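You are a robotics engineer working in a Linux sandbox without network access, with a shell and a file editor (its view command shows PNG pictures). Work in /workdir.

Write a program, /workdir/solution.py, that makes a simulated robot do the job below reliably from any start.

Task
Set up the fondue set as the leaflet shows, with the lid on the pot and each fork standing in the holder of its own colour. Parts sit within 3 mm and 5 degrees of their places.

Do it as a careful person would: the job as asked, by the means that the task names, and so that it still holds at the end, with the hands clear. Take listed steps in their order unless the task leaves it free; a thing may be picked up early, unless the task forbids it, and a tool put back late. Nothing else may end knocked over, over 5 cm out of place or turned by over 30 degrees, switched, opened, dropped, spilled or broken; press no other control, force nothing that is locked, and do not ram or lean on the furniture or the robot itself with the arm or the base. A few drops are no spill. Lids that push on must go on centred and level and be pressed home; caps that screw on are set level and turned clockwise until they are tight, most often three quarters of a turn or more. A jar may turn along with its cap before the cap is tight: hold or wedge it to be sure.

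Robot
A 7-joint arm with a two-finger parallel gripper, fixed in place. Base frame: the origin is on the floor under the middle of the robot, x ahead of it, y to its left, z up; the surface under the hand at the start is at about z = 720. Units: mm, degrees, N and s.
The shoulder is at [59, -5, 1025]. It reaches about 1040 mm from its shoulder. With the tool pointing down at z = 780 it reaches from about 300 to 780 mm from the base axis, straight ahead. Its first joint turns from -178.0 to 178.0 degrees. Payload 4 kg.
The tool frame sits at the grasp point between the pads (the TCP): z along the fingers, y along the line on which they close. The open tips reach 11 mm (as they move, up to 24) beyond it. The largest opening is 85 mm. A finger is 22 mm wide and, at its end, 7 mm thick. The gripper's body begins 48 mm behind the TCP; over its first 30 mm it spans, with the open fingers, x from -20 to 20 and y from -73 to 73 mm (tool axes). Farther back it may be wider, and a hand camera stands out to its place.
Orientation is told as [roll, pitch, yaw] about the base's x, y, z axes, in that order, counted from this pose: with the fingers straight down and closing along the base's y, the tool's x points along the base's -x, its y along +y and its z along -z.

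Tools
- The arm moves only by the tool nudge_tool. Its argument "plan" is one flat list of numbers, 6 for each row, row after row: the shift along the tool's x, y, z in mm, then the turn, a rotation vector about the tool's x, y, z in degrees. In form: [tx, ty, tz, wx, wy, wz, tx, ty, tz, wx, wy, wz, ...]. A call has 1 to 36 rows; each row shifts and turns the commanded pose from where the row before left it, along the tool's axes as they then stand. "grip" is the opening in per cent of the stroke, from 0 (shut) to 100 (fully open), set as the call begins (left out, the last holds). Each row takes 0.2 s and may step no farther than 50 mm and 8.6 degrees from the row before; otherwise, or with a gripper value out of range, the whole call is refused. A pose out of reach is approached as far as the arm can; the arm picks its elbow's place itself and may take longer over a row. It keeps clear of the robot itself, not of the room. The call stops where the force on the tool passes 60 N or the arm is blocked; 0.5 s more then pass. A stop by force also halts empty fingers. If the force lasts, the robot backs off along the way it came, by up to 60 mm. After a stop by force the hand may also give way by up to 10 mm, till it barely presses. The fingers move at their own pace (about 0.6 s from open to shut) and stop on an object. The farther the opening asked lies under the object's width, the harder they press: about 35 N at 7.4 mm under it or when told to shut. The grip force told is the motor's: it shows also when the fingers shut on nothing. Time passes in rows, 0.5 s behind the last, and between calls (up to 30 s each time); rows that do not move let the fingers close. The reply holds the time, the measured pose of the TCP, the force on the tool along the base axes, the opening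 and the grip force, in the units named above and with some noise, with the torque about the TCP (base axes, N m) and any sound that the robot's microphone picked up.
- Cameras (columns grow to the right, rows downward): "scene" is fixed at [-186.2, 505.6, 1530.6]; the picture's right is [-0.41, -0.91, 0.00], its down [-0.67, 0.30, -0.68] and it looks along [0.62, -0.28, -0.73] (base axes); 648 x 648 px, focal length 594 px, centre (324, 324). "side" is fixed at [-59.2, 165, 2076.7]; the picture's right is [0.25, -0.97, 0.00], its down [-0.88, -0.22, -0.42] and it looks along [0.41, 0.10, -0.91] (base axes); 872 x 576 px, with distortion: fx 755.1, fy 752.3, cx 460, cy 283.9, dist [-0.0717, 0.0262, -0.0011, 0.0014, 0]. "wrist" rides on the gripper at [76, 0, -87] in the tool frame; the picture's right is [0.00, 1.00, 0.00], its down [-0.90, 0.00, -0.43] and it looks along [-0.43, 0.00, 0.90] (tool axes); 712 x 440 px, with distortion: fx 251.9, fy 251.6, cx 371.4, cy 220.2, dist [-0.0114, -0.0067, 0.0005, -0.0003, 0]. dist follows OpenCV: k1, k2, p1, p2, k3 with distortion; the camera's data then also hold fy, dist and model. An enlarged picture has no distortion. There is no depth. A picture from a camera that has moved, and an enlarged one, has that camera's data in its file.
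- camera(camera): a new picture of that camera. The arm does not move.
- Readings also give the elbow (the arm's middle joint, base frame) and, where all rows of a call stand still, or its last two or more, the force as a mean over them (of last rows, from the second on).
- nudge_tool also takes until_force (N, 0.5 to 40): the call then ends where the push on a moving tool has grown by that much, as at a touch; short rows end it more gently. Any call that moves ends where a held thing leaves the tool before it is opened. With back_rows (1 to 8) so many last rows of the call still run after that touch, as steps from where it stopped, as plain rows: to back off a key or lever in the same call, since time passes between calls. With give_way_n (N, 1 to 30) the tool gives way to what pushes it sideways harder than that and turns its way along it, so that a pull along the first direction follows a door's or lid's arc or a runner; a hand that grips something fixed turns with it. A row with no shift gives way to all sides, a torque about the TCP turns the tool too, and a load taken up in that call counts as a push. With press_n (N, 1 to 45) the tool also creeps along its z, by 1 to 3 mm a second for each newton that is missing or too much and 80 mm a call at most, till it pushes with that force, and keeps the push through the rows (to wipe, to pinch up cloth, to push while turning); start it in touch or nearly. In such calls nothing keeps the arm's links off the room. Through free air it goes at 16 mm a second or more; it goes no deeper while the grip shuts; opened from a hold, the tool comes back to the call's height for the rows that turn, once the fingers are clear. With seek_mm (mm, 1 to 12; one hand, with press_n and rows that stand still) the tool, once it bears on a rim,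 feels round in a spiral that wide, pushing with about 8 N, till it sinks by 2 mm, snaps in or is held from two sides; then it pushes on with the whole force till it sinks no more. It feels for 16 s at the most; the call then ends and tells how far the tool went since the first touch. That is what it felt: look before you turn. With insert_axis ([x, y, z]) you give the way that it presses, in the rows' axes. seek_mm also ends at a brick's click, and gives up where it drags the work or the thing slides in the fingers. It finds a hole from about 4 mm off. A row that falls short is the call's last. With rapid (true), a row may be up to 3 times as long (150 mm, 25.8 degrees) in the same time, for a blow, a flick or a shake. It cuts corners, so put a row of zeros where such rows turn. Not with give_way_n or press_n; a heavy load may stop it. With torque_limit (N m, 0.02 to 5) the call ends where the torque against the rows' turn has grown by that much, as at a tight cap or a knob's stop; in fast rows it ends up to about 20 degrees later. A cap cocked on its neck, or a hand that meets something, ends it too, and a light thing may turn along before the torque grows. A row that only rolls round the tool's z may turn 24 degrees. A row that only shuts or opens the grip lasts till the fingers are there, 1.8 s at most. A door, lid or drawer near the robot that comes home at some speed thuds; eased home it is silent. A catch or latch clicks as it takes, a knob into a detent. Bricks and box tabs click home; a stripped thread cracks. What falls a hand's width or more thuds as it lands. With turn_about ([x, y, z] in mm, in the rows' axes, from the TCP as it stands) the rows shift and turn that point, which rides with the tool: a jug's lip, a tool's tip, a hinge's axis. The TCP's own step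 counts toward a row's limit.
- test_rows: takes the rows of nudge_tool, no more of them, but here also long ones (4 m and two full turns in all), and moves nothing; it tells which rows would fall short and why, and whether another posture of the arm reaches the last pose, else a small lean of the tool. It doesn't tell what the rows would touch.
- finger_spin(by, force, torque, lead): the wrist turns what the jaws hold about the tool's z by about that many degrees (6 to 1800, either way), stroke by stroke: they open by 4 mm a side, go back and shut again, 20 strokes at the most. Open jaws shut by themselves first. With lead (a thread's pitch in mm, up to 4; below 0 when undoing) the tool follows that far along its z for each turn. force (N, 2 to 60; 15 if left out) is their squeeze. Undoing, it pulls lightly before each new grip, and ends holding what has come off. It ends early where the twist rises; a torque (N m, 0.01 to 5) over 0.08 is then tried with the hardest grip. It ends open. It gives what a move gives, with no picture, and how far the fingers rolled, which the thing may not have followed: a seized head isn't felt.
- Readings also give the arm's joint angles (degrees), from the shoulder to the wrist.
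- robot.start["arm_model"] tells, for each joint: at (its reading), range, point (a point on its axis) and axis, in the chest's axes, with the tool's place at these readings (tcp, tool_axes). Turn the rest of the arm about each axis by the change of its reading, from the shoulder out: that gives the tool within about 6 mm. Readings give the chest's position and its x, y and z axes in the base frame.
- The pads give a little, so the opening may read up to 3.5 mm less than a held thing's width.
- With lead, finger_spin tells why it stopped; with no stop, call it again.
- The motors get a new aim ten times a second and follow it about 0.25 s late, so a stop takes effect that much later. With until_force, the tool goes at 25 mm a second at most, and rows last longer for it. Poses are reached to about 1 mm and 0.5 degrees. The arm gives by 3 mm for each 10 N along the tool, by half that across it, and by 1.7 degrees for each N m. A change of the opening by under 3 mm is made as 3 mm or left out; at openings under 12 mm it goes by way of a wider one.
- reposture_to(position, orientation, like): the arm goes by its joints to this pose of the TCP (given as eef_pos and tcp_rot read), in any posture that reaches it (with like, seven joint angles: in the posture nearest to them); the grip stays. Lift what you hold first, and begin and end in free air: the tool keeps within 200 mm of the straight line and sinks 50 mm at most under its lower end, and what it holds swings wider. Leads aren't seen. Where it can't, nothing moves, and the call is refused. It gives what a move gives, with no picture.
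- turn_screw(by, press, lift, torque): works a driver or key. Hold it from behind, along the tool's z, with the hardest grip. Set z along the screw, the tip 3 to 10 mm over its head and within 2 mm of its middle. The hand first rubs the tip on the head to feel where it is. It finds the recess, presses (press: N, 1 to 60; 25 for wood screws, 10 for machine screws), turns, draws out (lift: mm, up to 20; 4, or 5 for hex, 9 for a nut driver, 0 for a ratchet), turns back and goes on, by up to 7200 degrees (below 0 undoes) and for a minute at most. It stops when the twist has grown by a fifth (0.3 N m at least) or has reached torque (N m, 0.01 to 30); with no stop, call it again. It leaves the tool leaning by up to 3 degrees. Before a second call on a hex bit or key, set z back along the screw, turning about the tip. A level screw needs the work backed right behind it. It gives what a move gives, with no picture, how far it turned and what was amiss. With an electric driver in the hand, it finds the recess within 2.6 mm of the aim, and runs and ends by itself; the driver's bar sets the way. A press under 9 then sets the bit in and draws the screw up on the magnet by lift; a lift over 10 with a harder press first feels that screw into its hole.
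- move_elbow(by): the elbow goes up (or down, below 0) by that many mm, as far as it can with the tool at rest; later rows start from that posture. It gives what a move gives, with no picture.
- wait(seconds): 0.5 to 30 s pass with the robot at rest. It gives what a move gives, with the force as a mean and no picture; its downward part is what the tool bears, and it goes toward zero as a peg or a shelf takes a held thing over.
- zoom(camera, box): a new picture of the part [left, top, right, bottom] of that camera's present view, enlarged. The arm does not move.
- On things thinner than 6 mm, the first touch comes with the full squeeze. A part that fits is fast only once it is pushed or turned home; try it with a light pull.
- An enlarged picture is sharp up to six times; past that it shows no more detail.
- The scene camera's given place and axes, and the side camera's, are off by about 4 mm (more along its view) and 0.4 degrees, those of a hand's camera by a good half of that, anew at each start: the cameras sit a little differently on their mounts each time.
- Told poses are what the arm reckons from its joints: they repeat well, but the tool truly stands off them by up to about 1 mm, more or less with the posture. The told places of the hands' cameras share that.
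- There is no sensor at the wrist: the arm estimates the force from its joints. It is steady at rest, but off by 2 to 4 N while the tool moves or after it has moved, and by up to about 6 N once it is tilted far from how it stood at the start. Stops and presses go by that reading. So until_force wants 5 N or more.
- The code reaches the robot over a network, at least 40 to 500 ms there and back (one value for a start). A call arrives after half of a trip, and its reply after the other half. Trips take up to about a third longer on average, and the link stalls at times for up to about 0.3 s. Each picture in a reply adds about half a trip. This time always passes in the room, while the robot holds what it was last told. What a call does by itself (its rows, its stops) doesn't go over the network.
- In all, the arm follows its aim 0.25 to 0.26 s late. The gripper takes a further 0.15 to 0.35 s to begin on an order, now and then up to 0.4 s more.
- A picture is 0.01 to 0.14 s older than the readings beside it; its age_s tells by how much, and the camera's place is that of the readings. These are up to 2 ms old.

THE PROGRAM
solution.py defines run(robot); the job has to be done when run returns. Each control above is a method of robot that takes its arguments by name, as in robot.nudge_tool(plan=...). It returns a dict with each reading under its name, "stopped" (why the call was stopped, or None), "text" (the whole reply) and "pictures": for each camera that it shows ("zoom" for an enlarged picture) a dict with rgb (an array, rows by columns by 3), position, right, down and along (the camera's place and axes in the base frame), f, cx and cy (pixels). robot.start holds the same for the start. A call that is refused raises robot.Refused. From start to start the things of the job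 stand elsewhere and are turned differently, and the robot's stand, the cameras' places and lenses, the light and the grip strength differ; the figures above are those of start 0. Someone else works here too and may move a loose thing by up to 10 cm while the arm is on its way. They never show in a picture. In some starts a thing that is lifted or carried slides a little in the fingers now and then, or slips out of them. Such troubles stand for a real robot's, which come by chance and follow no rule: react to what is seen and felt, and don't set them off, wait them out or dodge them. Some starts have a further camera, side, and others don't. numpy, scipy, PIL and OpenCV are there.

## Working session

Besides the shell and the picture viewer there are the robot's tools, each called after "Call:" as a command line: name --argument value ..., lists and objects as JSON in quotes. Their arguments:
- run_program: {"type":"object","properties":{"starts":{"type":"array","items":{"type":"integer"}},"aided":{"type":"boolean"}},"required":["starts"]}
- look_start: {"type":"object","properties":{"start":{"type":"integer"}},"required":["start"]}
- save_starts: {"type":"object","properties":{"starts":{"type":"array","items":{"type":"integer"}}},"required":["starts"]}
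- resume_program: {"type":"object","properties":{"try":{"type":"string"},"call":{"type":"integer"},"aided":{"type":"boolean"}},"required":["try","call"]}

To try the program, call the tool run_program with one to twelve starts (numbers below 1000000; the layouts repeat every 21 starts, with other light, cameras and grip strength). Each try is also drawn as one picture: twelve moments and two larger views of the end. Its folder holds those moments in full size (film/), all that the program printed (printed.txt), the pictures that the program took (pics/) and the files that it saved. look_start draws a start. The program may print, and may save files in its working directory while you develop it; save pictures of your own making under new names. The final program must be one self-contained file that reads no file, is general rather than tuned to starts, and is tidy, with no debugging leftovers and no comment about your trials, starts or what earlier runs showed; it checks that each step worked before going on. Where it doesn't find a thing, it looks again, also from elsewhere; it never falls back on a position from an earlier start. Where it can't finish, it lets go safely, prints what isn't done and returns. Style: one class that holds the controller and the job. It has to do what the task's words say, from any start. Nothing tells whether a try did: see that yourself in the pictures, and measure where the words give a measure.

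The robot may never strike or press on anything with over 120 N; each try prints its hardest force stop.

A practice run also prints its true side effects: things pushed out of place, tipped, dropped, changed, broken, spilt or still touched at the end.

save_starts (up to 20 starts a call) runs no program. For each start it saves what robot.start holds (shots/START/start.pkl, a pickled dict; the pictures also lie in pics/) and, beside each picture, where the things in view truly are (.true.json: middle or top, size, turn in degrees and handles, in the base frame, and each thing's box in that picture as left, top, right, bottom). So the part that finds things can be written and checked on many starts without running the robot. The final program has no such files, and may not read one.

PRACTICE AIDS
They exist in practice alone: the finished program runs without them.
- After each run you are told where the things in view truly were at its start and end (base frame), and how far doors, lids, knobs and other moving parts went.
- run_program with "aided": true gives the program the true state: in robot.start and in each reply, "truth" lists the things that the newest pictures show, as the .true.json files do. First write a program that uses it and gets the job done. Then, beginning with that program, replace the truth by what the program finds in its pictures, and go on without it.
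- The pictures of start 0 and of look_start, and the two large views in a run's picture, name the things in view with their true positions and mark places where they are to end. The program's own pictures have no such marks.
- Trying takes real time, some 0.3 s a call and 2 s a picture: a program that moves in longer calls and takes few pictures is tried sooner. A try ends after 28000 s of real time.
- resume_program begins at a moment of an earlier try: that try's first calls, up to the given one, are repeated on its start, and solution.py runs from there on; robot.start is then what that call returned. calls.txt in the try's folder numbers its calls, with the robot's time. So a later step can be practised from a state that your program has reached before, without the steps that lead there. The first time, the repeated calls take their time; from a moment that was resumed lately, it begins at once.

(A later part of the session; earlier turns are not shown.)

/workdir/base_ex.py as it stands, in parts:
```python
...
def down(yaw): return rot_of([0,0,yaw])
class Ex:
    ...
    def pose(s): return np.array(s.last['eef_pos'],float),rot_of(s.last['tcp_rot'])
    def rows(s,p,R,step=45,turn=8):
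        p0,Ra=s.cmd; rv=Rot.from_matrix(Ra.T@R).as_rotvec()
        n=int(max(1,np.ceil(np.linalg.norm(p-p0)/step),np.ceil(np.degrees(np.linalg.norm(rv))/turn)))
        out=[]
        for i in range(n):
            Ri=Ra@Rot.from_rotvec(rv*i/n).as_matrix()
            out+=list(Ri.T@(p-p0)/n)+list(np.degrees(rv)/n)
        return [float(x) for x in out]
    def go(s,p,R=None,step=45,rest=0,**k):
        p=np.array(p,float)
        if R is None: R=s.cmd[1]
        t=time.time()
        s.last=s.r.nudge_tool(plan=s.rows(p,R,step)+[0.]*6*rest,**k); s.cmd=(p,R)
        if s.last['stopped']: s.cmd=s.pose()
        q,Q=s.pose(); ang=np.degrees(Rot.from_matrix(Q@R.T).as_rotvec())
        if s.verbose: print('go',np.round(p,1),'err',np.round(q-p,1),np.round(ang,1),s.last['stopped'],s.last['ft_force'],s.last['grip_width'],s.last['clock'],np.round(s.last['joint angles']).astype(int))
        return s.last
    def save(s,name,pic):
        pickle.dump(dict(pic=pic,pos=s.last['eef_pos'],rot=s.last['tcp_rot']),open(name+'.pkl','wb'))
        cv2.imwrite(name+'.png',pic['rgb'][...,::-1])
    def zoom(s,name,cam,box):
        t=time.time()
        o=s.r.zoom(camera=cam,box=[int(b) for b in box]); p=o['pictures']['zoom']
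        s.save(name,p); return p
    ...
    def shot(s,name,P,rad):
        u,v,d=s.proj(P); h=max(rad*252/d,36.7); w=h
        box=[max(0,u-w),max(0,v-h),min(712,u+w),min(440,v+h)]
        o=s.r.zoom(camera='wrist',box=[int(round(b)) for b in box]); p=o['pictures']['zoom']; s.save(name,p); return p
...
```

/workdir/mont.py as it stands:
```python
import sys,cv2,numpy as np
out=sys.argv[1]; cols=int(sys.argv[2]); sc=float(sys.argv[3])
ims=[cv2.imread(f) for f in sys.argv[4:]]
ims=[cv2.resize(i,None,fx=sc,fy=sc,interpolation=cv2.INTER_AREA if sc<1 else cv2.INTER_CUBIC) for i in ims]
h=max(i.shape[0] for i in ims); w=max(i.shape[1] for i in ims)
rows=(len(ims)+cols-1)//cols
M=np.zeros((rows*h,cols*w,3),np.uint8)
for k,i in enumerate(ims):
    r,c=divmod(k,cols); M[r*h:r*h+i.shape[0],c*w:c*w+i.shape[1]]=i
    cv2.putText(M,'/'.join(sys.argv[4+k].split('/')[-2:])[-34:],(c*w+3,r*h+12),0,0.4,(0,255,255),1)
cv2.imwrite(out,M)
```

View /workdir/v/a.png

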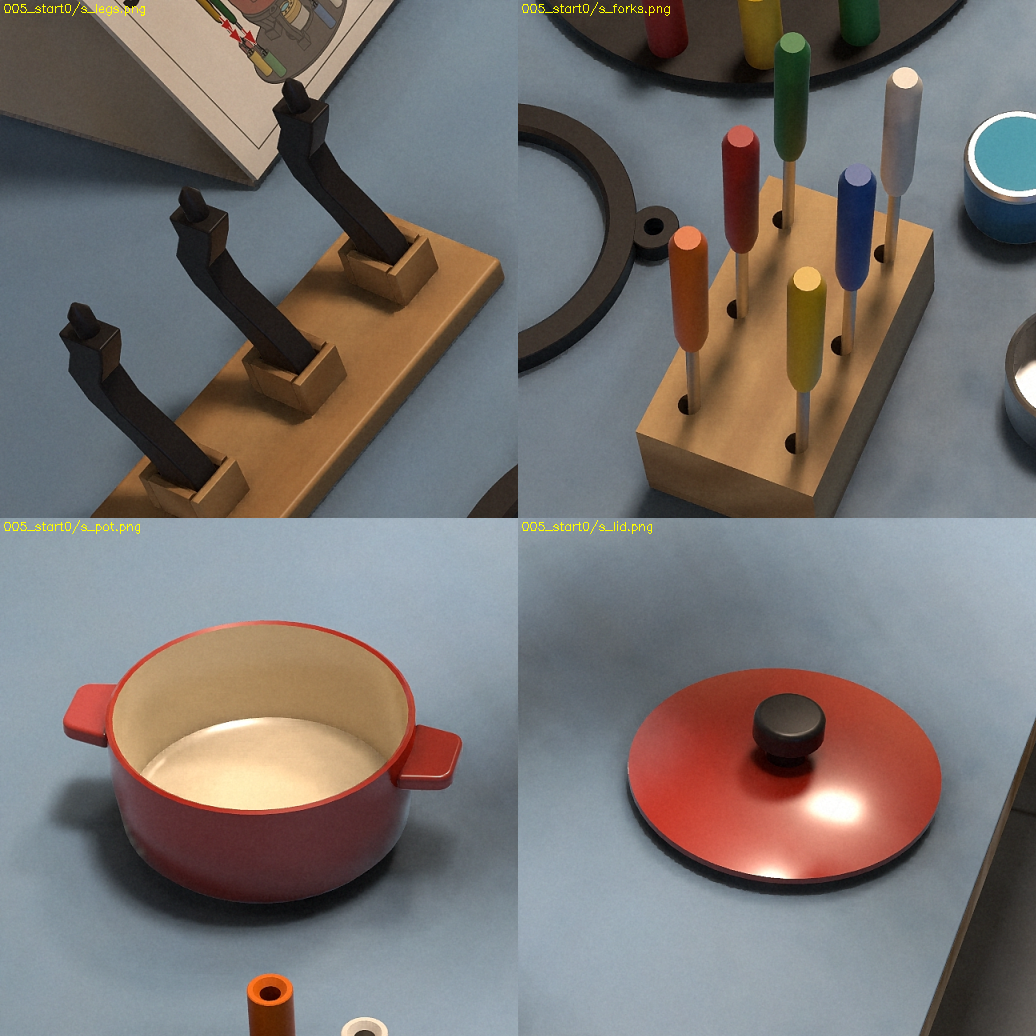

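View /workdir/v/b.png

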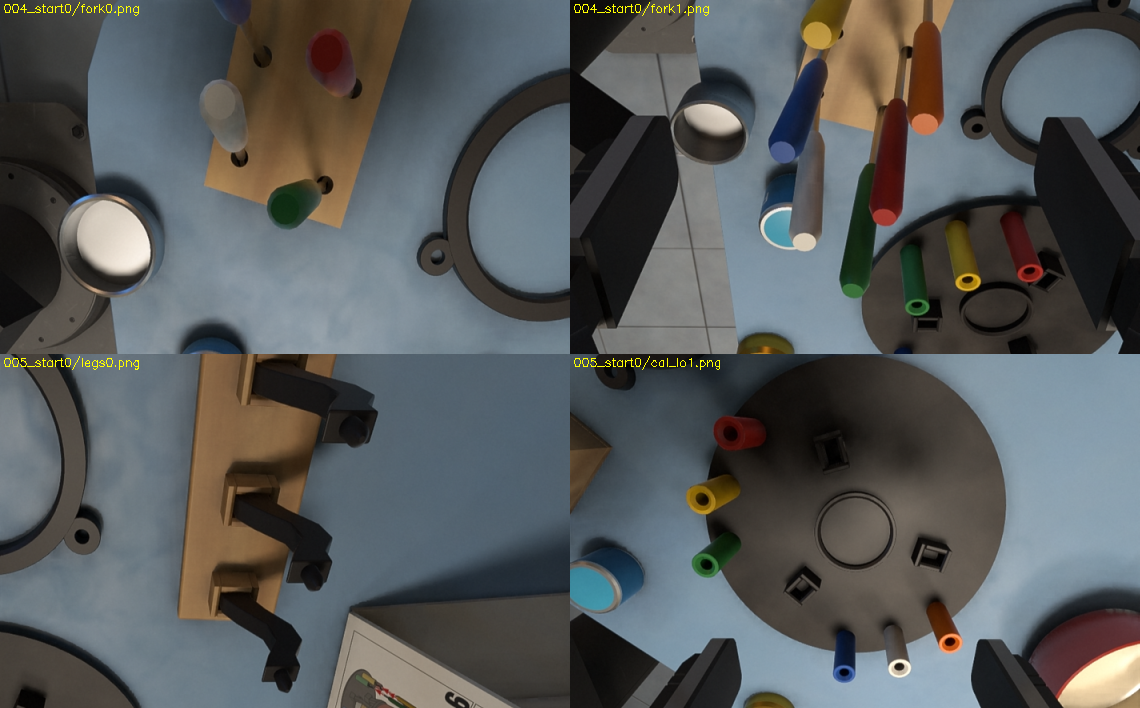

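```bash
cd /workdir; cat > vis.py <<'E'
import numpy as np, cv2, pickle
from types import SimpleNamespace as NS
from scipy.spatial.transform import Rotation as Rot
from scipy.optimize import least_squares
R0=np.diag([-1.,1.,-1.])
def rot_of(rpy): return Rot.from_euler('xyz',rpy,degrees=True).as_matrix()@R0
def load(f):
    d=pickle.load(open(f,'rb')); p=d['pic']
    v=NS(rgb=p['rgb'],C0=np.array(p['position']),M0=np.array([p['right'],p['down'],p['along']]),f=p['f'],fy=p.get('fy',p['f']),cx=p['cx'],cy=p['cy'],dist=p.get('dist'),pos=np.array(d['pos']),R=rot_of(d['rot']))
    U,_,V=np.linalg.svd(v.M0); v.M0=U@V
    v.img=cv2.GaussianBlur(np.sqrt(v.rgb.astype(np.float32)+4)*16,(0,0),0.8)
    setcal(v,np.zeros(6)); return v
def setcal(v,c):
    v.C=v.C0+v.M0.T@c[:3]; v.M=Rot.from_rotvec(np.radians(c[3:6])).as_matrix()@v.M0
def project(v,P):
    q=(np.asarray(P,float)-v.C)@v.M.T; x=q[...,0]/q[...,2]; y=q[...,1]/q[...,2]
    if v.dist is not None:
        k1,k2,p1,p2,k3=v.dist; r=x*x+y*y; g=1+r*(k1+r*(k2+r*k3))
        x,y=x*g+2*p1*x*y+p2*(r+2*x*x),y*g+p1*(r+2*y*y)+2*p2*x*y
    return np.stack([v.cx+v.f*x,v.cy+v.fy*y],-1)+OFF
OFF=-0.5
def ray(v,uv):
    d=np.array([(uv[0]-OFF-v.cx)/v.f,(uv[1]-OFF-v.cy)/v.fy,1])@v.M; return d/np.linalg.norm(d)
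def sample(img,uv):
    s=uv.shape[:-1]; u=uv.reshape(-1,2).astype(np.float32); n=len(u); pad=(-n)%1000
    u=np.vstack([u,np.zeros((pad,2),np.float32)]).reshape(-1,1000,2)
    o=cv2.remap(img,u,None,cv2.INTER_LINEAR,borderMode=cv2.BORDER_REPLICATE)
    return o.reshape(-1,img.shape[2] if img.ndim==3 else 1)[:n].reshape(*s,-1)
def plane(v,O,ex,ey,w,h,res,grid=10,gain=1):
    xs=np.arange(-w,w,res); ys=np.arange(h,-h,-res)
    P=np.array(O)+xs[None,:,None]*np.array(ex)+ys[:,None,None]*np.array(ey)
    im=sample(v.rgb,project(v,P)); im=(255*np.clip(im/255.*gain,0,1)**0.6).astype(np.uint8)
    if grid:
        ov=im.copy()
        for x in range(-int(w//grid)*grid,int(w)+1,grid): cv2.line(ov,(int(round((x+w)/res)),0),(int(round((x+w)/res)),9999),(255,255,0) if x else (255,0,0),1)
        for y in range(-int(h//grid)*grid,int(h)+1,grid): cv2.line(ov,(0,int(round((h-y)/res))),(9999,int(round((h-y)/res))),(255,255,0) if y else (255,0,0),1)
        im=cv2.addWeighted(im,0.75,ov,0.25,0)
    return im
def circle(c,r,z,n=60):
    a=np.arange(n)*2*np.pi/n; u=np.stack([np.cos(a),np.sin(a),0*a],1)
    return np.array([c[0],c[1],z])+r*u, np.stack([-u[:,1],u[:,0],0*a],1)
def assoc(v,P,T,wmm,thr=2.0):
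    uv=project(v,P); t=project(v,P+0.1*T)-uv; t/=np.linalg.norm(t,axis=1,keepdims=True)+1e-9; n=np.stack([-t[:,1],t[:,0]],1)
    sc=v.f/((P-v.C)@v.M[2]); w=max(2,int(wmm*np.median(sc)))
    s=np.arange(-w-1,w+2); pr=sample(v.img,uv[:,None]+s[None,:,None]*n[:,None])
    g=np.linalg.norm(pr[:,2:]-pr[:,:-2],axis=2)/2
    k=np.clip(g.argmax(1),1,2*w-1); i=np.arange(len(k)); a,b,c=g[i,k-1],g[i,k],g[i,k+1]
    d=k-w+0.5*(a-c)/np.minimum(a-2*b+c,-1e-6)
    h,wd=v.rgb.shape[:2]
    ok=(b>thr)&(b>=a)&(b>=c)&(uv[:,0]>w)&(uv[:,0]<wd-w)&(uv[:,1]>w)&(uv[:,1]<h-w)
    return uv+d[:,None]*n,n,ok,sc
def bundle(views,model,x0,free,cal,freecal,ws=(3,2,1,0.7),pert=0.0):
    x=np.array(x0,float); cal=np.array(cal,float); free=np.array(free,int); nf=len(free); dv=np.zeros((len(views),3))
    def unpack(y):
        xx=x.copy(); xx[free]=y[:nf]; cc=y[nf:nf+6] if freecal else cal
        return xx,cc,(y[-3*len(views):].reshape(-1,3) if pert else dv)
    for w in ws:
        A=[]
        for v,d in zip(views,dv):
            setcal(v,cal); v.C=v.C+d; P,T=model(x,v.C); A.append(assoc(v,P,T,w))
        def res(y):
            xx,cc,dd=unpack(y); r=[]
            for v,(uv,n,ok,sc),d in zip(views,A,dd):
                setcal(v,cc); v.C=v.C+d; P,_=model(xx,v.C); r.append((((project(v,P)-uv)*n).sum(1)/sc)[ok])
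            return np.concatenate(r+[dd.ravel()*pert])
        y=np.concatenate([x[free],cal if freecal else [],dv.ravel() if pert else []])
        o=least_squares(res,y,loss='cauchy',f_scale=w/4); x,cal,dv=unpack(o.x)
    r=res(o.x); return x,cal,dv,np.median(np.abs(r)),len(r)
def draw(v,P,col=(255,0,255),im=None,gamma=0.6):
    im=(255*(v.rgb/255.)**gamma).astype(np.uint8) if im is None else im
    for u in project(v,P): 
        if np.all(np.abs(u)<5000): cv2.circle(im,(int(round(u[0]*16)),int(round(u[1]*16))),10,col,-1,cv2.LINE_AA,4)
    return im
def show(f,ims,cols=2):
    h=max(i.shape[0] for i in ims); w=max(i.shape[1] for i in ims); rows=(len(ims)+cols-1)//cols
    M=np.zeros((rows*h,cols*w,3),np.uint8)
    for k,i in enumerate(ims):
        r,c=divmod(k,cols); M[r*h:r*h+i.shape[0],c*w:c*w+i.shape[1]]=i
    cv2.imwrite(f,M[...,::-1])
E
cat > m1.py <<'E'
from vis import *
V=[load(f'runs/005_start0/cal_{a}{k}.pkl') for a in('hi','lo') for k in range(4)]+[load(f'runs/004_start0/base_{a}{k}.pkl') for a in('lo',) for k in range(3)]
for v in V: print(np.round(v.R.T@(v.C0-v.pos),2),np.round((v.M0@v.R).ravel(),4),v.f,v.cx,v.cy,v.rgb.shape)
ex=np.array([1,-1,0])/2**.5; ey=np.array([1,1,0])/2**.5
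show('v/a.png',[plane(V[0],[479,316,779],ex,ey,120,120,0.3),plane(V[9],[479,316,742],ex,ey,80,80,0.2)])
E
python3 m1.py
```

```text
[ 76.91   0.31 -87.63] [-8.000e-04  1.000e+00 -1.200e-03 -9.023e-01 -1.200e-03 -4.311e-01
 -4.311e-01  7.000e-04  9.023e-01] 571.8 357.7 497.6 (443, 712, 3)
[ 76.01  -1.3  -87.41] [-1.100e-03  1.000e+00 -1.000e-04 -9.029e-01 -1.000e-03 -4.299e-01
 -4.299e-01 -4.000e-04  9.029e-01] 568.4 356.6 497.3 (443, 712, 3)
[ 74.41  -0.55 -87.34] [-9.000e-04  1.000e+00  4.000e-04 -9.027e-01 -6.000e-04 -4.302e-01
 -4.302e-01 -7.000e-04  9.027e-01] 571.5 353.2 497.6 (443, 712, 3)
[ 75.25   1.22 -87.57] [-4.000e-04  1.000e+00  1.300e-03 -9.026e-01  2.000e-04 -4.305e-01
 -4.305e-01 -1.400e-03  9.026e-01] 571.5 356.6 497.6 (443, 712, 3)
[ 77.11   0.37 -87.23] [ 5.000e-04  1.000e+00 -1.200e-03 -9.023e-01 -1.000e-04 -4.311e-01
 -4.311e-01  1.300e-03  9.023e-01] 413.9 356.3 289.0 (443, 712, 3)
[ 76.35  -1.52 -87.36] [-4.000e-04  1.000e+00 -1.500e-03 -9.029e-01 -1.000e-03 -4.299e-01
 -4.299e-01  1.200e-03  9.029e-01] 415.3 355.6 290.1 (443, 712, 3)
[ 74.2   -0.25 -87.14] [-6.000e-04  1.000e+00  1.000e-04 -9.028e-01 -5.000e-04 -4.300e-01
 -4.300e-01 -3.000e-04  9.028e-01] 413.9 354.8 289.0 (443, 712, 3)
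[ 75.56   1.22 -87.67] [-2.000e-04  1.000e+00  1.300e-03 -9.026e-01  4.000e-04 -4.304e-01
 -4.304e-01 -1.300e-03  9.026e-01] 413.9 355.6 289.0 (443, 712, 3)
[ 76.71  -1.16 -86.94] [-1.100e-03  1.000e+00 -1.300e-03 -9.028e-01 -1.500e-03 -4.301e-01
 -4.301e-01  7.000e-04  9.028e-01] 577.7 362.6 500.3 (443, 712, 3)
[ 74.31  -1.34 -87.43] [-1.300e-03  1.000e+00 -3.000e-04 -9.035e-01 -1.300e-03 -4.285e-01
 -4.285e-01 -3.000e-04  9.035e-01] 574.6 355.4 500.0 (443, 712, 3)
[ 74.58   0.64 -86.96] [ 2.000e-04  1.000e+00 -0.000e+00 -9.029e-01  2.000e-04 -4.298e-01
 -4.298e-01  1.000e-04  9.029e-01] 573.9 354.2 504.5 (443, 712, 3)
```

View /workdir/v/a.png

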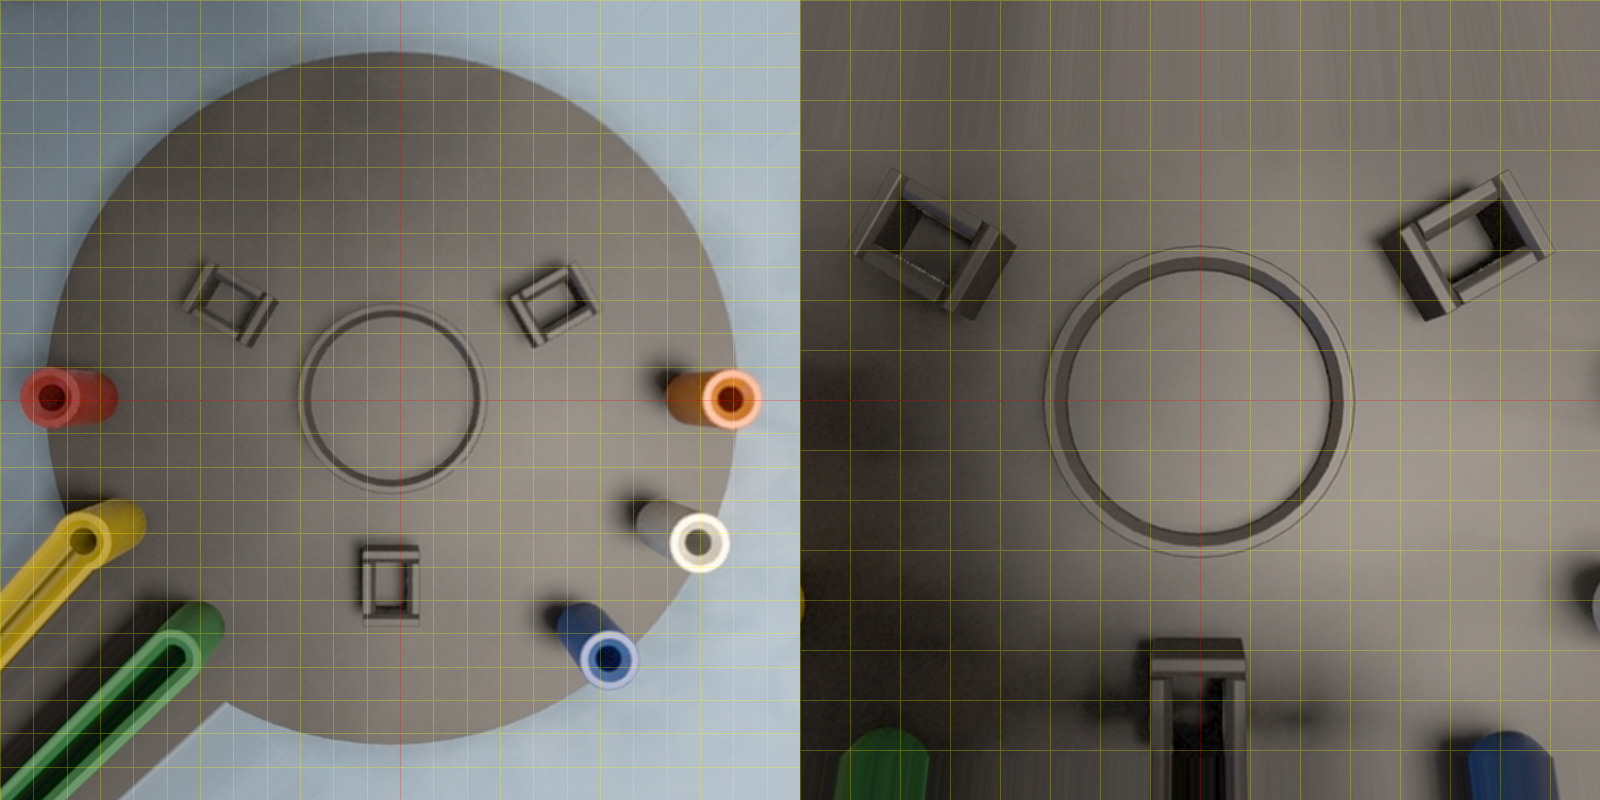

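```bash
cd /workdir; cat > m2.py <<'E'
from vis import *
import sys
V=[load(f'runs/005_start0/cal_{a}{k}.pkl') for a in('hi','lo') for k in range(4)]
np.set_printoptions(precision=2,suppress=True,linewidth=150)
def model(x,C):
    P=[];T=[]
    p,t=circle(x[:2],x[3],x[4],120);P.append(p);T.append(t)
    for a in (0,-25,-50,180,205,230):
        a=np.radians(a+x[2]); c=x[:2]+x[5]*np.array([np.cos(a),np.sin(a)])
        p,t=circle(c,x[6],x[7],24); 
        d=c-C[:2]; m=((p[:,:2]-c)@d)>-1e9
        P.append(p);T.append(t)
        p,t=circle(c,x[8],x[7],16);P.append(p);T.append(t)
    p,t=circle(x[:2],x[9],x[10],60);P.append(p);T.append(t)
    return np.vstack(P),np.vstack(T)
x0=[479,316,-45,118,726,102,9,779,6,30.4,733]
for mode in (0,1):
    if mode:
        ax=np.array([[0,1,0],[-0.9026,0,-0.4304],[-0.4304,0,0.9026]])
        for v in V: v.C0=v.pos+(v.M0.T@ax)@np.array([75.6,-0.1,-87.4])
    x,cal,dv,m,n=bundle(V,model,x0,[0,1,2],np.zeros(6),True,ws=(5,3,2))
    x,cal,dv,m,n=bundle(V,model,x,range(11),cal,True,ws=(1.5,1,0.8))
    print(x,cal,m,n)
    x,cal,dv,m,n=bundle(V,model,x,range(11),cal,True,ws=(1,0.8),pert=0.3)
    print(x,cal,m,n);print(dv)
show('v/a.png',[draw(v,model(x,v.C)[0]) for v in (V[0],V[5])])
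E
python3 m2.py
```

```text
[477.54 316.78 -45.08 118.   744.43 102.06   8.89 794.36   6.56  29.54 751.45] [ -0.4    6.42 -12.78  -0.04   0.09   0.16] 0.10073585739004062 2880
[477.53 316.75 -45.1  117.99 744.33 102.08   8.88 794.15   6.57  29.54 751.28] [ -0.41   6.24 -12.7   -0.01   0.1    0.13] 0.05739700378402903 2875
[[-0.09 -0.22 -0.06]
 [-0.04 -0.1  -0.02]
 [ 0.14 -0.06  0.13]
 [-0.09  0.02  0.  ]
 [ 0.07 -0.03 -0.08]
 [ 0.06  0.01  0.07]
 [ 0.16  0.17  0.2 ]
 [-0.23  0.22 -0.26]]
[478.8  316.33 -44.96 117.83 738.17 101.93   8.87 787.97   6.55  29.49 745.28] [-0.52  3.44 -6.73 -0.03  0.03  0.26] 0.08351845557050441 2874
[478.81 316.32 -45.01 117.85 741.43 101.96   8.87 791.19   6.56  29.5  748.37] [-0.46  4.76 -9.77 -0.01  0.06  0.22] 0.05775627209124585 2872
[[ 0.02 -0.16  0.12]
 [ 0.01 -0.14 -0.16]
 [ 0.16 -0.01 -0.05]
 [-0.04  0.03  0.07]
 [ 0.07  0.07 -0.11]
 [-0.05  0.22  0.07]
 [-0.09  0.   -0.02]
 [-0.08 -0.    0.08]]
```

```bash
cd /workdir; python3 - <<'E'
s=open('vis.py').read()
s=s.replace("    v.img=cv2","    v.tool=v.M0.T@AX\n    if np.linalg.norm(v.C0-v.pos)<150: v.C0=v.pos+v.tool@np.array([75.6,-0.1,-87.4])\n    v.img=cv2")
s=s.replace("setcal(v,np.zeros(6)); return v","setcal(v,np.zeros(6) if cal is None else np.array(cal)); return v").replace("def load(f):","AX=np.array([[0,1,0],[-0.9026,0,-0.4304],[-0.4304,0,0.9026]])\ndef load(f,cal=None):")
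s+='''
def seg(a,b,n=8):
    a=np.array(a,float);b=np.array(b,float); t=(np.arange(n)+1)/(n+1); return a+t[:,None]*(b-a),np.tile((b-a)/np.linalg.norm(b-a),(n,1))
def cat(L): return np.vstack([l[0] for l in L]),np.vstack([l[1] for l in L])
def Rz(a): return Rot.from_euler('z',a,degrees=True).as_matrix()
np.set_printoptions(precision=2,suppress=True,linewidth=150)
'''
open('vis.py','w').write(s)
E
cat > m3.py <<'E'
from vis import *
for i in range(20):
    s=pickle.load(open(f'shots/{i}/start.pkl','rb')); p=s['pictures']['wrist']; R=np.array(s['arm_model']['tool_axes']).T
    M=np.array([p['right'],p['down'],p['along']])
    if i<8: print(i,R.T@(p['position']-s['eef_pos']),np.degrees(Rot.from_matrix(M@R@AX.T).as_rotvec()),np.array(s['arm_model']['tcp'])+s['chest position']-s['eef_pos'],p['cx'],p['cy'],p['dist'])
V=[load(f'runs/005_start0/cal_{a}{k}.pkl') for a in('hi','lo') for k in range(4)]
def model(x,C):
    L=[circle(x[:2],x[3],x[4],120)]
    for a in (0,-25,-50,180,205,230):
        a=np.radians(a+x[2]); c=x[:2]+x[5]*np.array([np.cos(a),np.sin(a)])
        L+=[circle(c,x[6],x[7],24),circle(c,x[8],x[7],16)]
    L.append(circle(x[:2],x[9],x[10],60))
    return cat(L)
x0=[479,316,-45,118,729,102,9,779,6.5,29.5,736]
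x,cal,dv,m,n=bundle(V,model,x0,[0,1,2],np.zeros(6),True,ws=(3,2))
x,cal,dv,m,n=bundle(V,model,x,[0,1,2,3,4,5,6,8,9,10],cal,True,ws=(1,0.8),pert=0.3)
print(x,cal,m,n); np.save('cal0.npy',cal)
W=[load(f'runs/004_start0/base_{a}{k}.pkl',cal) for a in('lo','hi') for k in range(3)]
def sock(y,C):
    L=[]
    for a in (30,150,270):
        Q=Rz(a-45); c=np.array([*x[:2],y[3]])
        pts=[(y[0]-y[1],-y[2],0),(y[0]+y[1],-y[2],0),(y[0]+y[1],y[2],0),(y[0]-y[1],y[2],0)]
        for k in range(4): L.append(seg(c+Q@pts[k],c+Q@pts[(k+1)%4]))
    return cat(L)
ex=np.array([1,-1,0])/2**.5; ey=np.array([1,1,0])/2**.5
ims=[]
for v in W[:3]:
    for a in (30,150,270):
        Q=Rz(a-45); ims.append(plane(v,np.array([*x[:2],747])+Q@[62,0,0],Q[:,0],Q[:,1],20,14,0.08,5))
show('v/a.png',ims,3)
E
python3 m3.py
```

```text
0 [ 76.77   0.01 -87.33] [ 0.02 -0.03 -0.05] [ 0.2 -0.1 -0.1] 371.4 220.2 [-0.01 -0.01  0.   -0.    0.  ]
1 [ 76.33   1.21 -87.68] [-0.06 -0.06  0.03] [ 0.1 -0.2  0. ] 371.4 220.2 [-0.01 -0.01  0.   -0.    0.  ]
2 [ 74.58  -1.31 -87.42] [-0.02  0.01 -0.02] [ 0.2  0.2 -0.2] 371.4 220.2 [-0.01 -0.01  0.   -0.    0.  ]
3 [ 73.91  -0.38 -87.59] [ 0.05 -0.04 -0.03] [ 0.   0.  -0.2] 371.4 220.2 [-0.01 -0.01  0.   -0.    0.  ]
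4 [ 75.37   1.31 -87.54] [ 0.03  0.05 -0.1 ] [-0.1  0.   0.1] 371.4 220.2 [-0.01 -0.01  0.   -0.    0.  ]
5 [ 75.52   1.26 -87.59] [-0.06  0.05  0.03] [ 0.1 -0.2  0. ] 371.4 220.2 [-0.01 -0.01  0.   -0.    0.  ]
6 [ 74.6   -0.66 -87.58] [ 0.06  0.03 -0.07] [-0.1 -0.1  0.1] 371.4 220.2 [-0.01 -0.01  0.   -0.    0.  ]
7 [ 74.38  -0.3  -87.39] [-0.   -0.01 -0.03] [ 0.1 -0.2  0. ] 371.4 220.2 [-0.01 -0.01  0.   -0.    0.  ]
[478.81 316.34 -45.   117.86 729.24 101.96   8.87 779.     6.56  29.5  736.18] [-0.48 -0.45  1.23 -0.01  0.06  0.22] 0.05750731957891929 2872
```

View /workdir/v/a.png

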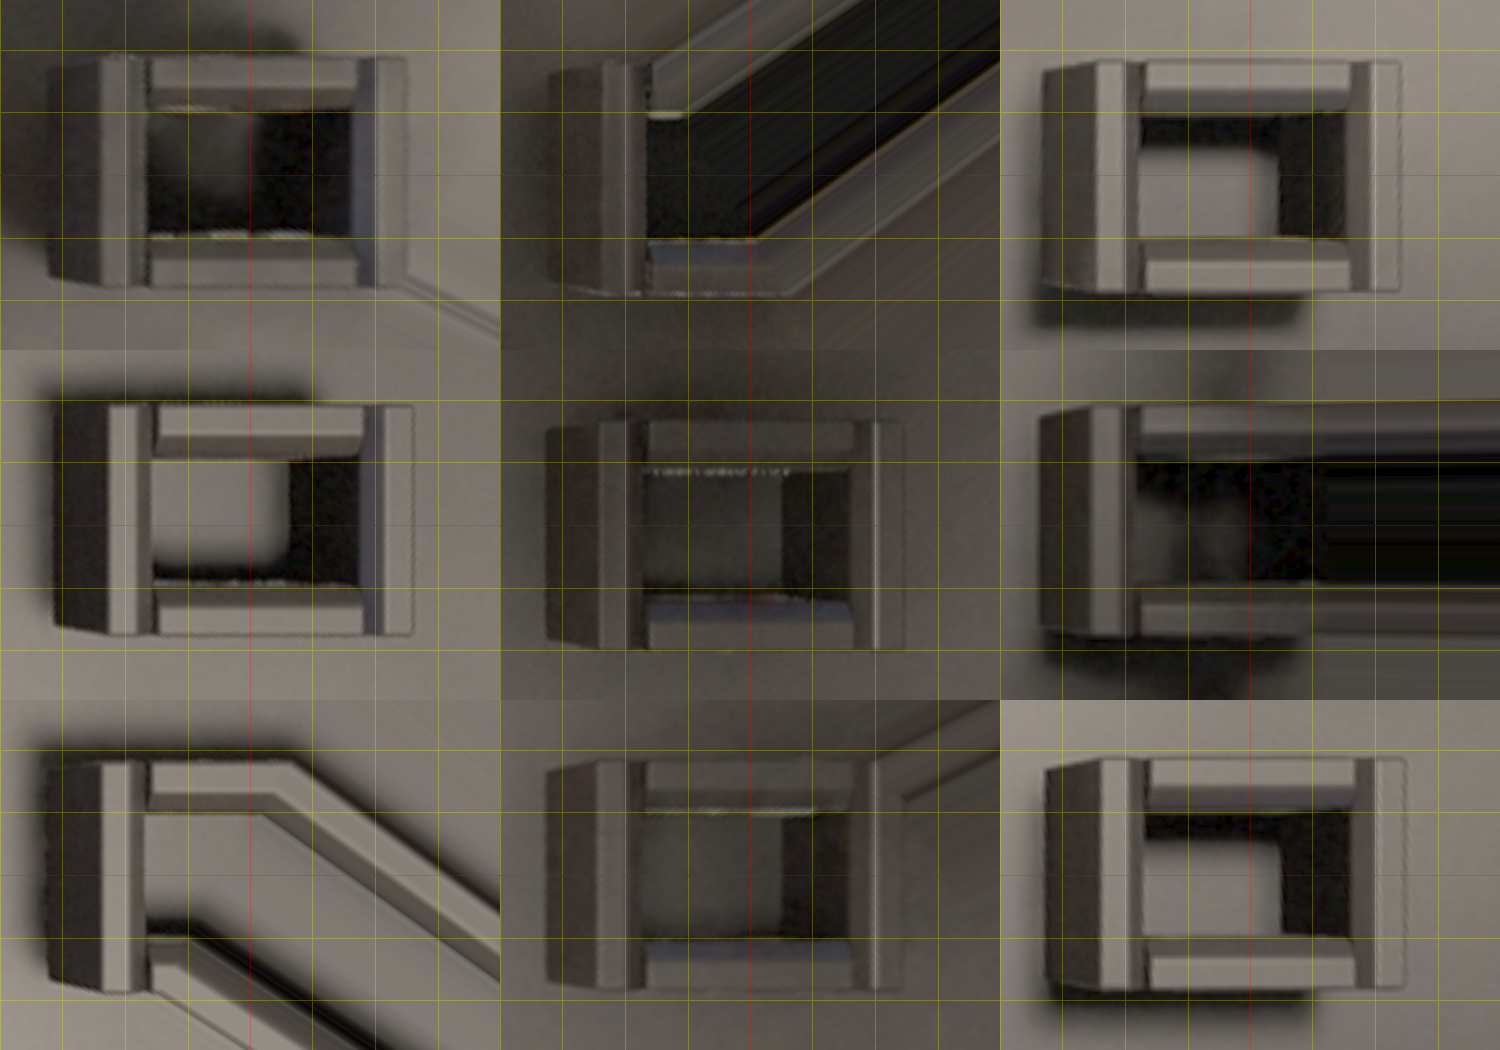

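```bash
cd /workdir; python3 - <<'E'
s=open('base_ex.py').read()
s=s.replace("if s.last['stopped']: s.cmd=s.pose()","if s.last['stopped'] or np.linalg.norm(s.pose()[0]-p)>4: s.cmd=s.pose()")
s+='''    def grip(s,mm):
        s.last=s.r.nudge_tool(plan=[0.]*6,grip=float(np.clip(mm/0.85,0,100))); print('grip',mm,s.last['grip_width'],s.last['grasp_force'],s.last['eef_pos'],s.last['ft_force'])
    def fixed(s,name,cam,P,rad):
        p=s.r.start['pictures'][cam]; q=np.array([p['right'],p['down'],p['along']])@(np.array(P)-p['position'])
        u,v=p['cx']+p['f']*q[0]/q[2],p['cy']+p['f']*q[1]/q[2]; h=rad*p['f']/q[2]
        s.zoom(name,cam,[u-h,v-h,u+h,v+h])
    def present(s,name,yaw,dz,rad):
        p=s.r.start['pictures']['scene']; c=np.array([400,250,1020.]); a=c-p['position']; a/=np.linalg.norm(a)
        r=np.cross(a,[0,0,1]); r/=np.linalg.norm(r); d=np.cross(a,r); y=r if yaw==0 else a
        R=np.stack([np.cross(y,d),y,d],1)
        if yaw==0: R=R*[-1,-1,1] if (R[1,1]*s.cmd[1][1,1]+R[0,1]*s.cmd[1][0,1])<0 else R
        back=s.cmd
        s.go(c-dz*d,R,rest=2); s.fixed(name,'scene',c,rad); s.shot(name+'_w',s.pose()[0]+s.pose()[1][:,2]*dz,rad)
        s.go(*back)
'''
open('base_ex.py','w').write(s)
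E
cat base_ex.py > solution.py; cat >> solution.py <<'E'
def tilt(R,ax,a): return R@Rot.from_euler(ax,a,degrees=True).as_matrix()
def run(robot):
    e=Ex(robot); e.verbose=False
    H=[450,250,1050]
    e.go(H,down(-90))
    o=robot.test_rows(plan=e.rows(np.array([450,250,900.]),down(-200))); print(o)
    o=robot.test_rows(plan=[0,0,0,0,0,100,0,0,0,0,0,100,0,0,0,0,0,100]); print(o)
    o=robot.test_rows(plan=[500,0,0,0,0,0]); print(o)
    e.present('grip_x',90,-100,160)
    e.go(H,down(-180))
    e.present('grip_y',0,-100,160)
    e.grip(25); e.present('grip_y25',0,-100,160)
    e.grip(0); e.present('grip_y0',0,-100,160)
    def cycle(name,P,R,op,close,dz,rad,yaws=(90,)):
        P=np.array(P,float); up=P+[0,0,130]; e.grip(op)
        e.go([P[0],P[1],1000],R); e.go(P+[0,0,40]); e.go(P,step=10,rest=2); print(name,e.last['eef_pos'],e.last['ft_force'],e.last['joint angles'])
        e.shot(name+'_pre',P,60)
        e.grip(close); e.shot(name+'_got',P,60); e.go(P+[0,0,50],step=10,rest=3); print(e.last['ft_force'],e.last['wrist_torque'],e.last['grip_width'])
        e.go([P[0],P[1],1020]); e.go(H,down(-90))
        for y in yaws: e.present(f'{name}_{y}',y,dz,rad)
        e.go([P[0],P[1],1020],R); e.go(P+[0,0,15]); e.go(P,step=3); e.grip(op); e.go(P+[0,0,30],step=10); e.go([P[0],P[1],1000])
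    cycle('collar',[386,113,738],down(-135),70,0,5,50)
    cycle('tin',[272,278,752],down(-135),62,0,15,50)
    cycle('cup',[179,298,746],down(-45),68,0,10,50)
    cycle('lid',[563,28,757],down(-135),45,0,15,80)
    a=np.radians(-23+180); 
    cycle('ring',[342+56*np.cos(np.radians(-90)),484+56*np.sin(np.radians(-90)),745],down(-180),35,0,10,130)
    a=np.radians(143)
    cycle('pot',[706+64*np.cos(a),185+64*np.sin(a),775],down(143-90-180),30,0,20,150)
E
```

```text
(no output)
```

Call:
run_program --starts '[0]'

```text
start 0: the program ran to its end; ended at 226 s after 143 calls; force stops 0; side effects: none; picture: runs/006_start0/film.png
truly, at the start (base frame, mm): fondue stand base middle [479.0, 316.0, 749.0], turned -45.0 degrees; burner cup middle [179.0, 298.0, 734.0], turned -131.0 degrees; fuel tin middle [272.0, 278.0, 738.0], turned -45.0 degrees; flame collar middle [386.0, 113.0, 728.0], turned 76.0 degrees; bowed leg middle [443.0, 624.0, 781.0], turned 40.0 degrees; bowed leg middle [476.0, 584.0, 781.0], turned 40.0 degrees; bowed leg middle [510.0, 545.0, 781.0], turned 40.0 degrees; pot ring middle [342.0, 484.0, 725.0], turned -23.0 degrees; fondue pot middle [706.0, 185.0, 751.0], turned 53.0 degrees; pot lid middle [563.0, 28.0, 740.0], turned -28.0 degrees; red fondue fork middle [242.0, 407.0, 808.0], turned -45.0 degrees; yellow fondue fork middle [181.0, 407.0, 808.0], turned -45.0 degrees; green fondue fork middle [272.0, 377.0, 808.0], turned -45.0 degrees; blue fondue fork middle [211.0, 376.0, 808.0], turned -45.0 degrees; white fondue fork middle [241.0, 346.0, 808.0], turned -45.0 degrees; orange fondue fork middle [212.0, 438.0, 808.0], turned -45.0 degrees
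truly, at the end (base frame, mm): fondue stand base middle [479.0, 316.0, 749.0], turned -45.0 degrees; burner cup middle [180.0, 298.0, 734.0], turned -131.0 degrees; fuel tin middle [271.0, 279.0, 738.0], turned -45.0 degrees; flame collar middle [385.0, 113.0, 728.0], turned 76.0 degrees; bowed leg middle [443.0, 624.0, 781.0], turned 40.0 degrees; bowed leg middle [476.0, 584.0, 781.0], turned 40.0 degrees; bowed leg middle [510.0, 545.0, 781.0], turned 40.0 degrees; pot ring middle [338.0, 477.0, 725.0], turned -19.0 degrees; fondue pot middle [705.0, 186.0, 751.0], turned 53.0 degrees; pot lid middle [562.0, 28.0, 740.0], turned -29.0 degrees; red fondue fork middle [242.0, 407.0, 808.0], turned -45.0 degrees; yellow fondue fork middle [181.0, 407.0, 808.0], turned -45.0 degrees; green fondue fork middle [272.0, 377.0, 808.0], turned -45.0 degrees; blue fondue fork middle [211.0, 376.0, 808.0], turned -45.0 degrees; white fondue fork middle [250.0, 355.0, 808.0], turned -45.0 degrees; orange fondue fork middle [212.0, 438.0, 808.0], turned -45.0 degrees
pose)', 'would fall short': 'row 3 (row 3: joint 6, 7 at its end (1 is at the shoulder); short by 1.0 mm and 12.0 degrees; another posture of the arm reaches the last pose)', 'pictures': {}}
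{'stopped': None, 'text': 'would fall short: row 1 (row 1: joint 4, 6 at its end (1 is at the shoulder); short by 224.0 mm and 0.0 degrees; no clear posture reaches the last pose from here)', 'would fall short': 'row 1 (row 1: joint 4, 6 at its end (1 is at the shoulder); short by 224.0 mm and 0.0 degrees; no clear posture reaches the last pose from here)', 'pictures': {}}
grip 25 24.5 0.0 [450.1, 250.0, 1050.4] [-0.5, -0.5, 0.0]
grip 0 0.0 27.6 [449.8, 250.3, 1050.3] [-0.6, -2.5, 1.0]
grip 70 70.0 0.0 [449.5, 249.8, 1050.2] [-0.3, -1.1, -0.6]
collar [385.4, 113.7, 738.1] [0.5, -2.3, 0.8] [16.2, 39.2, -3.9, 126.1, 9.4, 15.0, 16.7]
grip 0 53.2 34.8 [385.8, 114.2, 740.6] [-0.8, -1.1, 7.9]
[0.5, -2.1, -0.1] [0.43, 0.03, -0.14] 53.2
grip 70 70.3 0.1 [385.5, 113.4, 740.5] [0.2, -1.0, -0.5]
grip 62 62.3 0.0 [385.2, 113.6, 1000.3] [0.8, -2.0, -0.9]
tin [271.4, 279.6, 752.9] [-0.9, -1.6, -0.7] [44.7, 37.8, -10.9, 124.5, 20.4, 19.4, -27.7]
grip 0 44.8 34.8 [271.4, 279.4, 752.9] [-0.9, -1.6, -0.5]
[-0.4, -2.0, -1.5] [0.35, -0.12, -0.11] 44.8
grip 62 62.6 0.0 [271.6, 278.9, 752.7] [1.0, -0.2, -0.5]
grip 68 68.2 0.0 [271.0, 278.4, 1000.2] [0.1, -0.4, -0.4]
cup [177.7, 298.4, 746.7] [0.6, -1.3, -1.2] [56.7, 37.9, -15.3, 130.3, 36.8, 15.5, 30.2]
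grip 0 53.9 34.4 [178.5, 299.2, 746.2] [0.0, -1.4, -1.3]
[-0.8, -1.3, -2.3] [0.24, -0.07, -0.16] 53.9
grip 68 67.9 0.2 [178.4, 299.1, 746.1] [0.3, -1.8, -0.8]
grip 45 44.8 0.0 [178.7, 298.7, 1000.4] [-0.5, -1.3, 0.0]
lid [562.0, 29.3, 759.1] [-1.0, -1.8, 4.1] [-0.7, 46.9, -6.4, 94.6, 7.7, 38.8, 35.3]
grip 0 29.7 35.3 [563.0, 30.0, 761.6] [0.1, -1.2, 8.0]
[0.5, -1.9, -4.1] [0.21, 0.12, -0.04] 29.7
grip 45 44.8 0.0 [562.5, 28.7, 761.6] [-0.7, -0.2, 0.2]
grip 35 34.6 0.1 [563.0, 28.4, 995.3] [-0.5, -1.8, -0.2]
ring [340.9, 427.3, 745.2] [0.2, -0.6, -1.0] [53.5, 49.2, -5.0, 92.7, 6.0, 38.6, -61.2]
grip 0 14.0 34.6 [341.5, 427.8, 745.8] [1.8, -0.1, -0.3]
[1.3, -1.4, -5.5] [-0.07, 0.21, -0.12] 14.0
grip 35 34.6 0.0 [341.0, 427.6, 745.4] [0.2, -1.0, -0.8]
grip 30 29.7 0.1 [341.4, 427.3, 1000.7] [0.1, -1.1, 0.1]
pot [653.9, 223.7, 774.7] [1.3, -0.2, -0.4] [15.1, 60.3, -12.5, 59.7, 12.1, 61.4, 25.8]
grip 0 5.2 32.9 [654.9, 223.4, 775.5] [3.3, -1.2, -0.6]
[0.1, -2.0, -8.2] [0.6, 0.24, -0.2] 5.2
grip 30 30.1 0.1 [653.5, 223.4, 775.1] [1.5, -1.0, -0.6]
```

```bash
cd /workdir; R=runs/006_start0; head -2 $R/printed.txt | cut -c1-500; python3 mont.py v/a.png 2 1 $R/grip_{x,y,y25,y0}.png; python3 mont.py v/b.png 3 0.8 $R/{collar,tin,cup,lid,ring,pot}_90.png;  python3 mont.py v/c.png 3 0.7 $R/{collar,tin,cup,lid,ring,pot}_90_w.png
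```

```text
{'stopped': None, 'text': 'every row is in reach', 'every row is in reach': '', 'pictures': {}}
{'stopped': None, 'text': 'would fall short: row 3 (row 3: joint 6, 7 at its end (1 is at the shoulder); short by 1.0 mm and 12.0 degrees; another posture of the arm reaches the last pose)', 'would fall short': 'row 3 (row 3: joint 6, 7 at its end (1 is at the shoulder); short by 1.0 mm and 12.0 degrees; another posture of the arm reaches the last pose)', 'pictures': {}}
```

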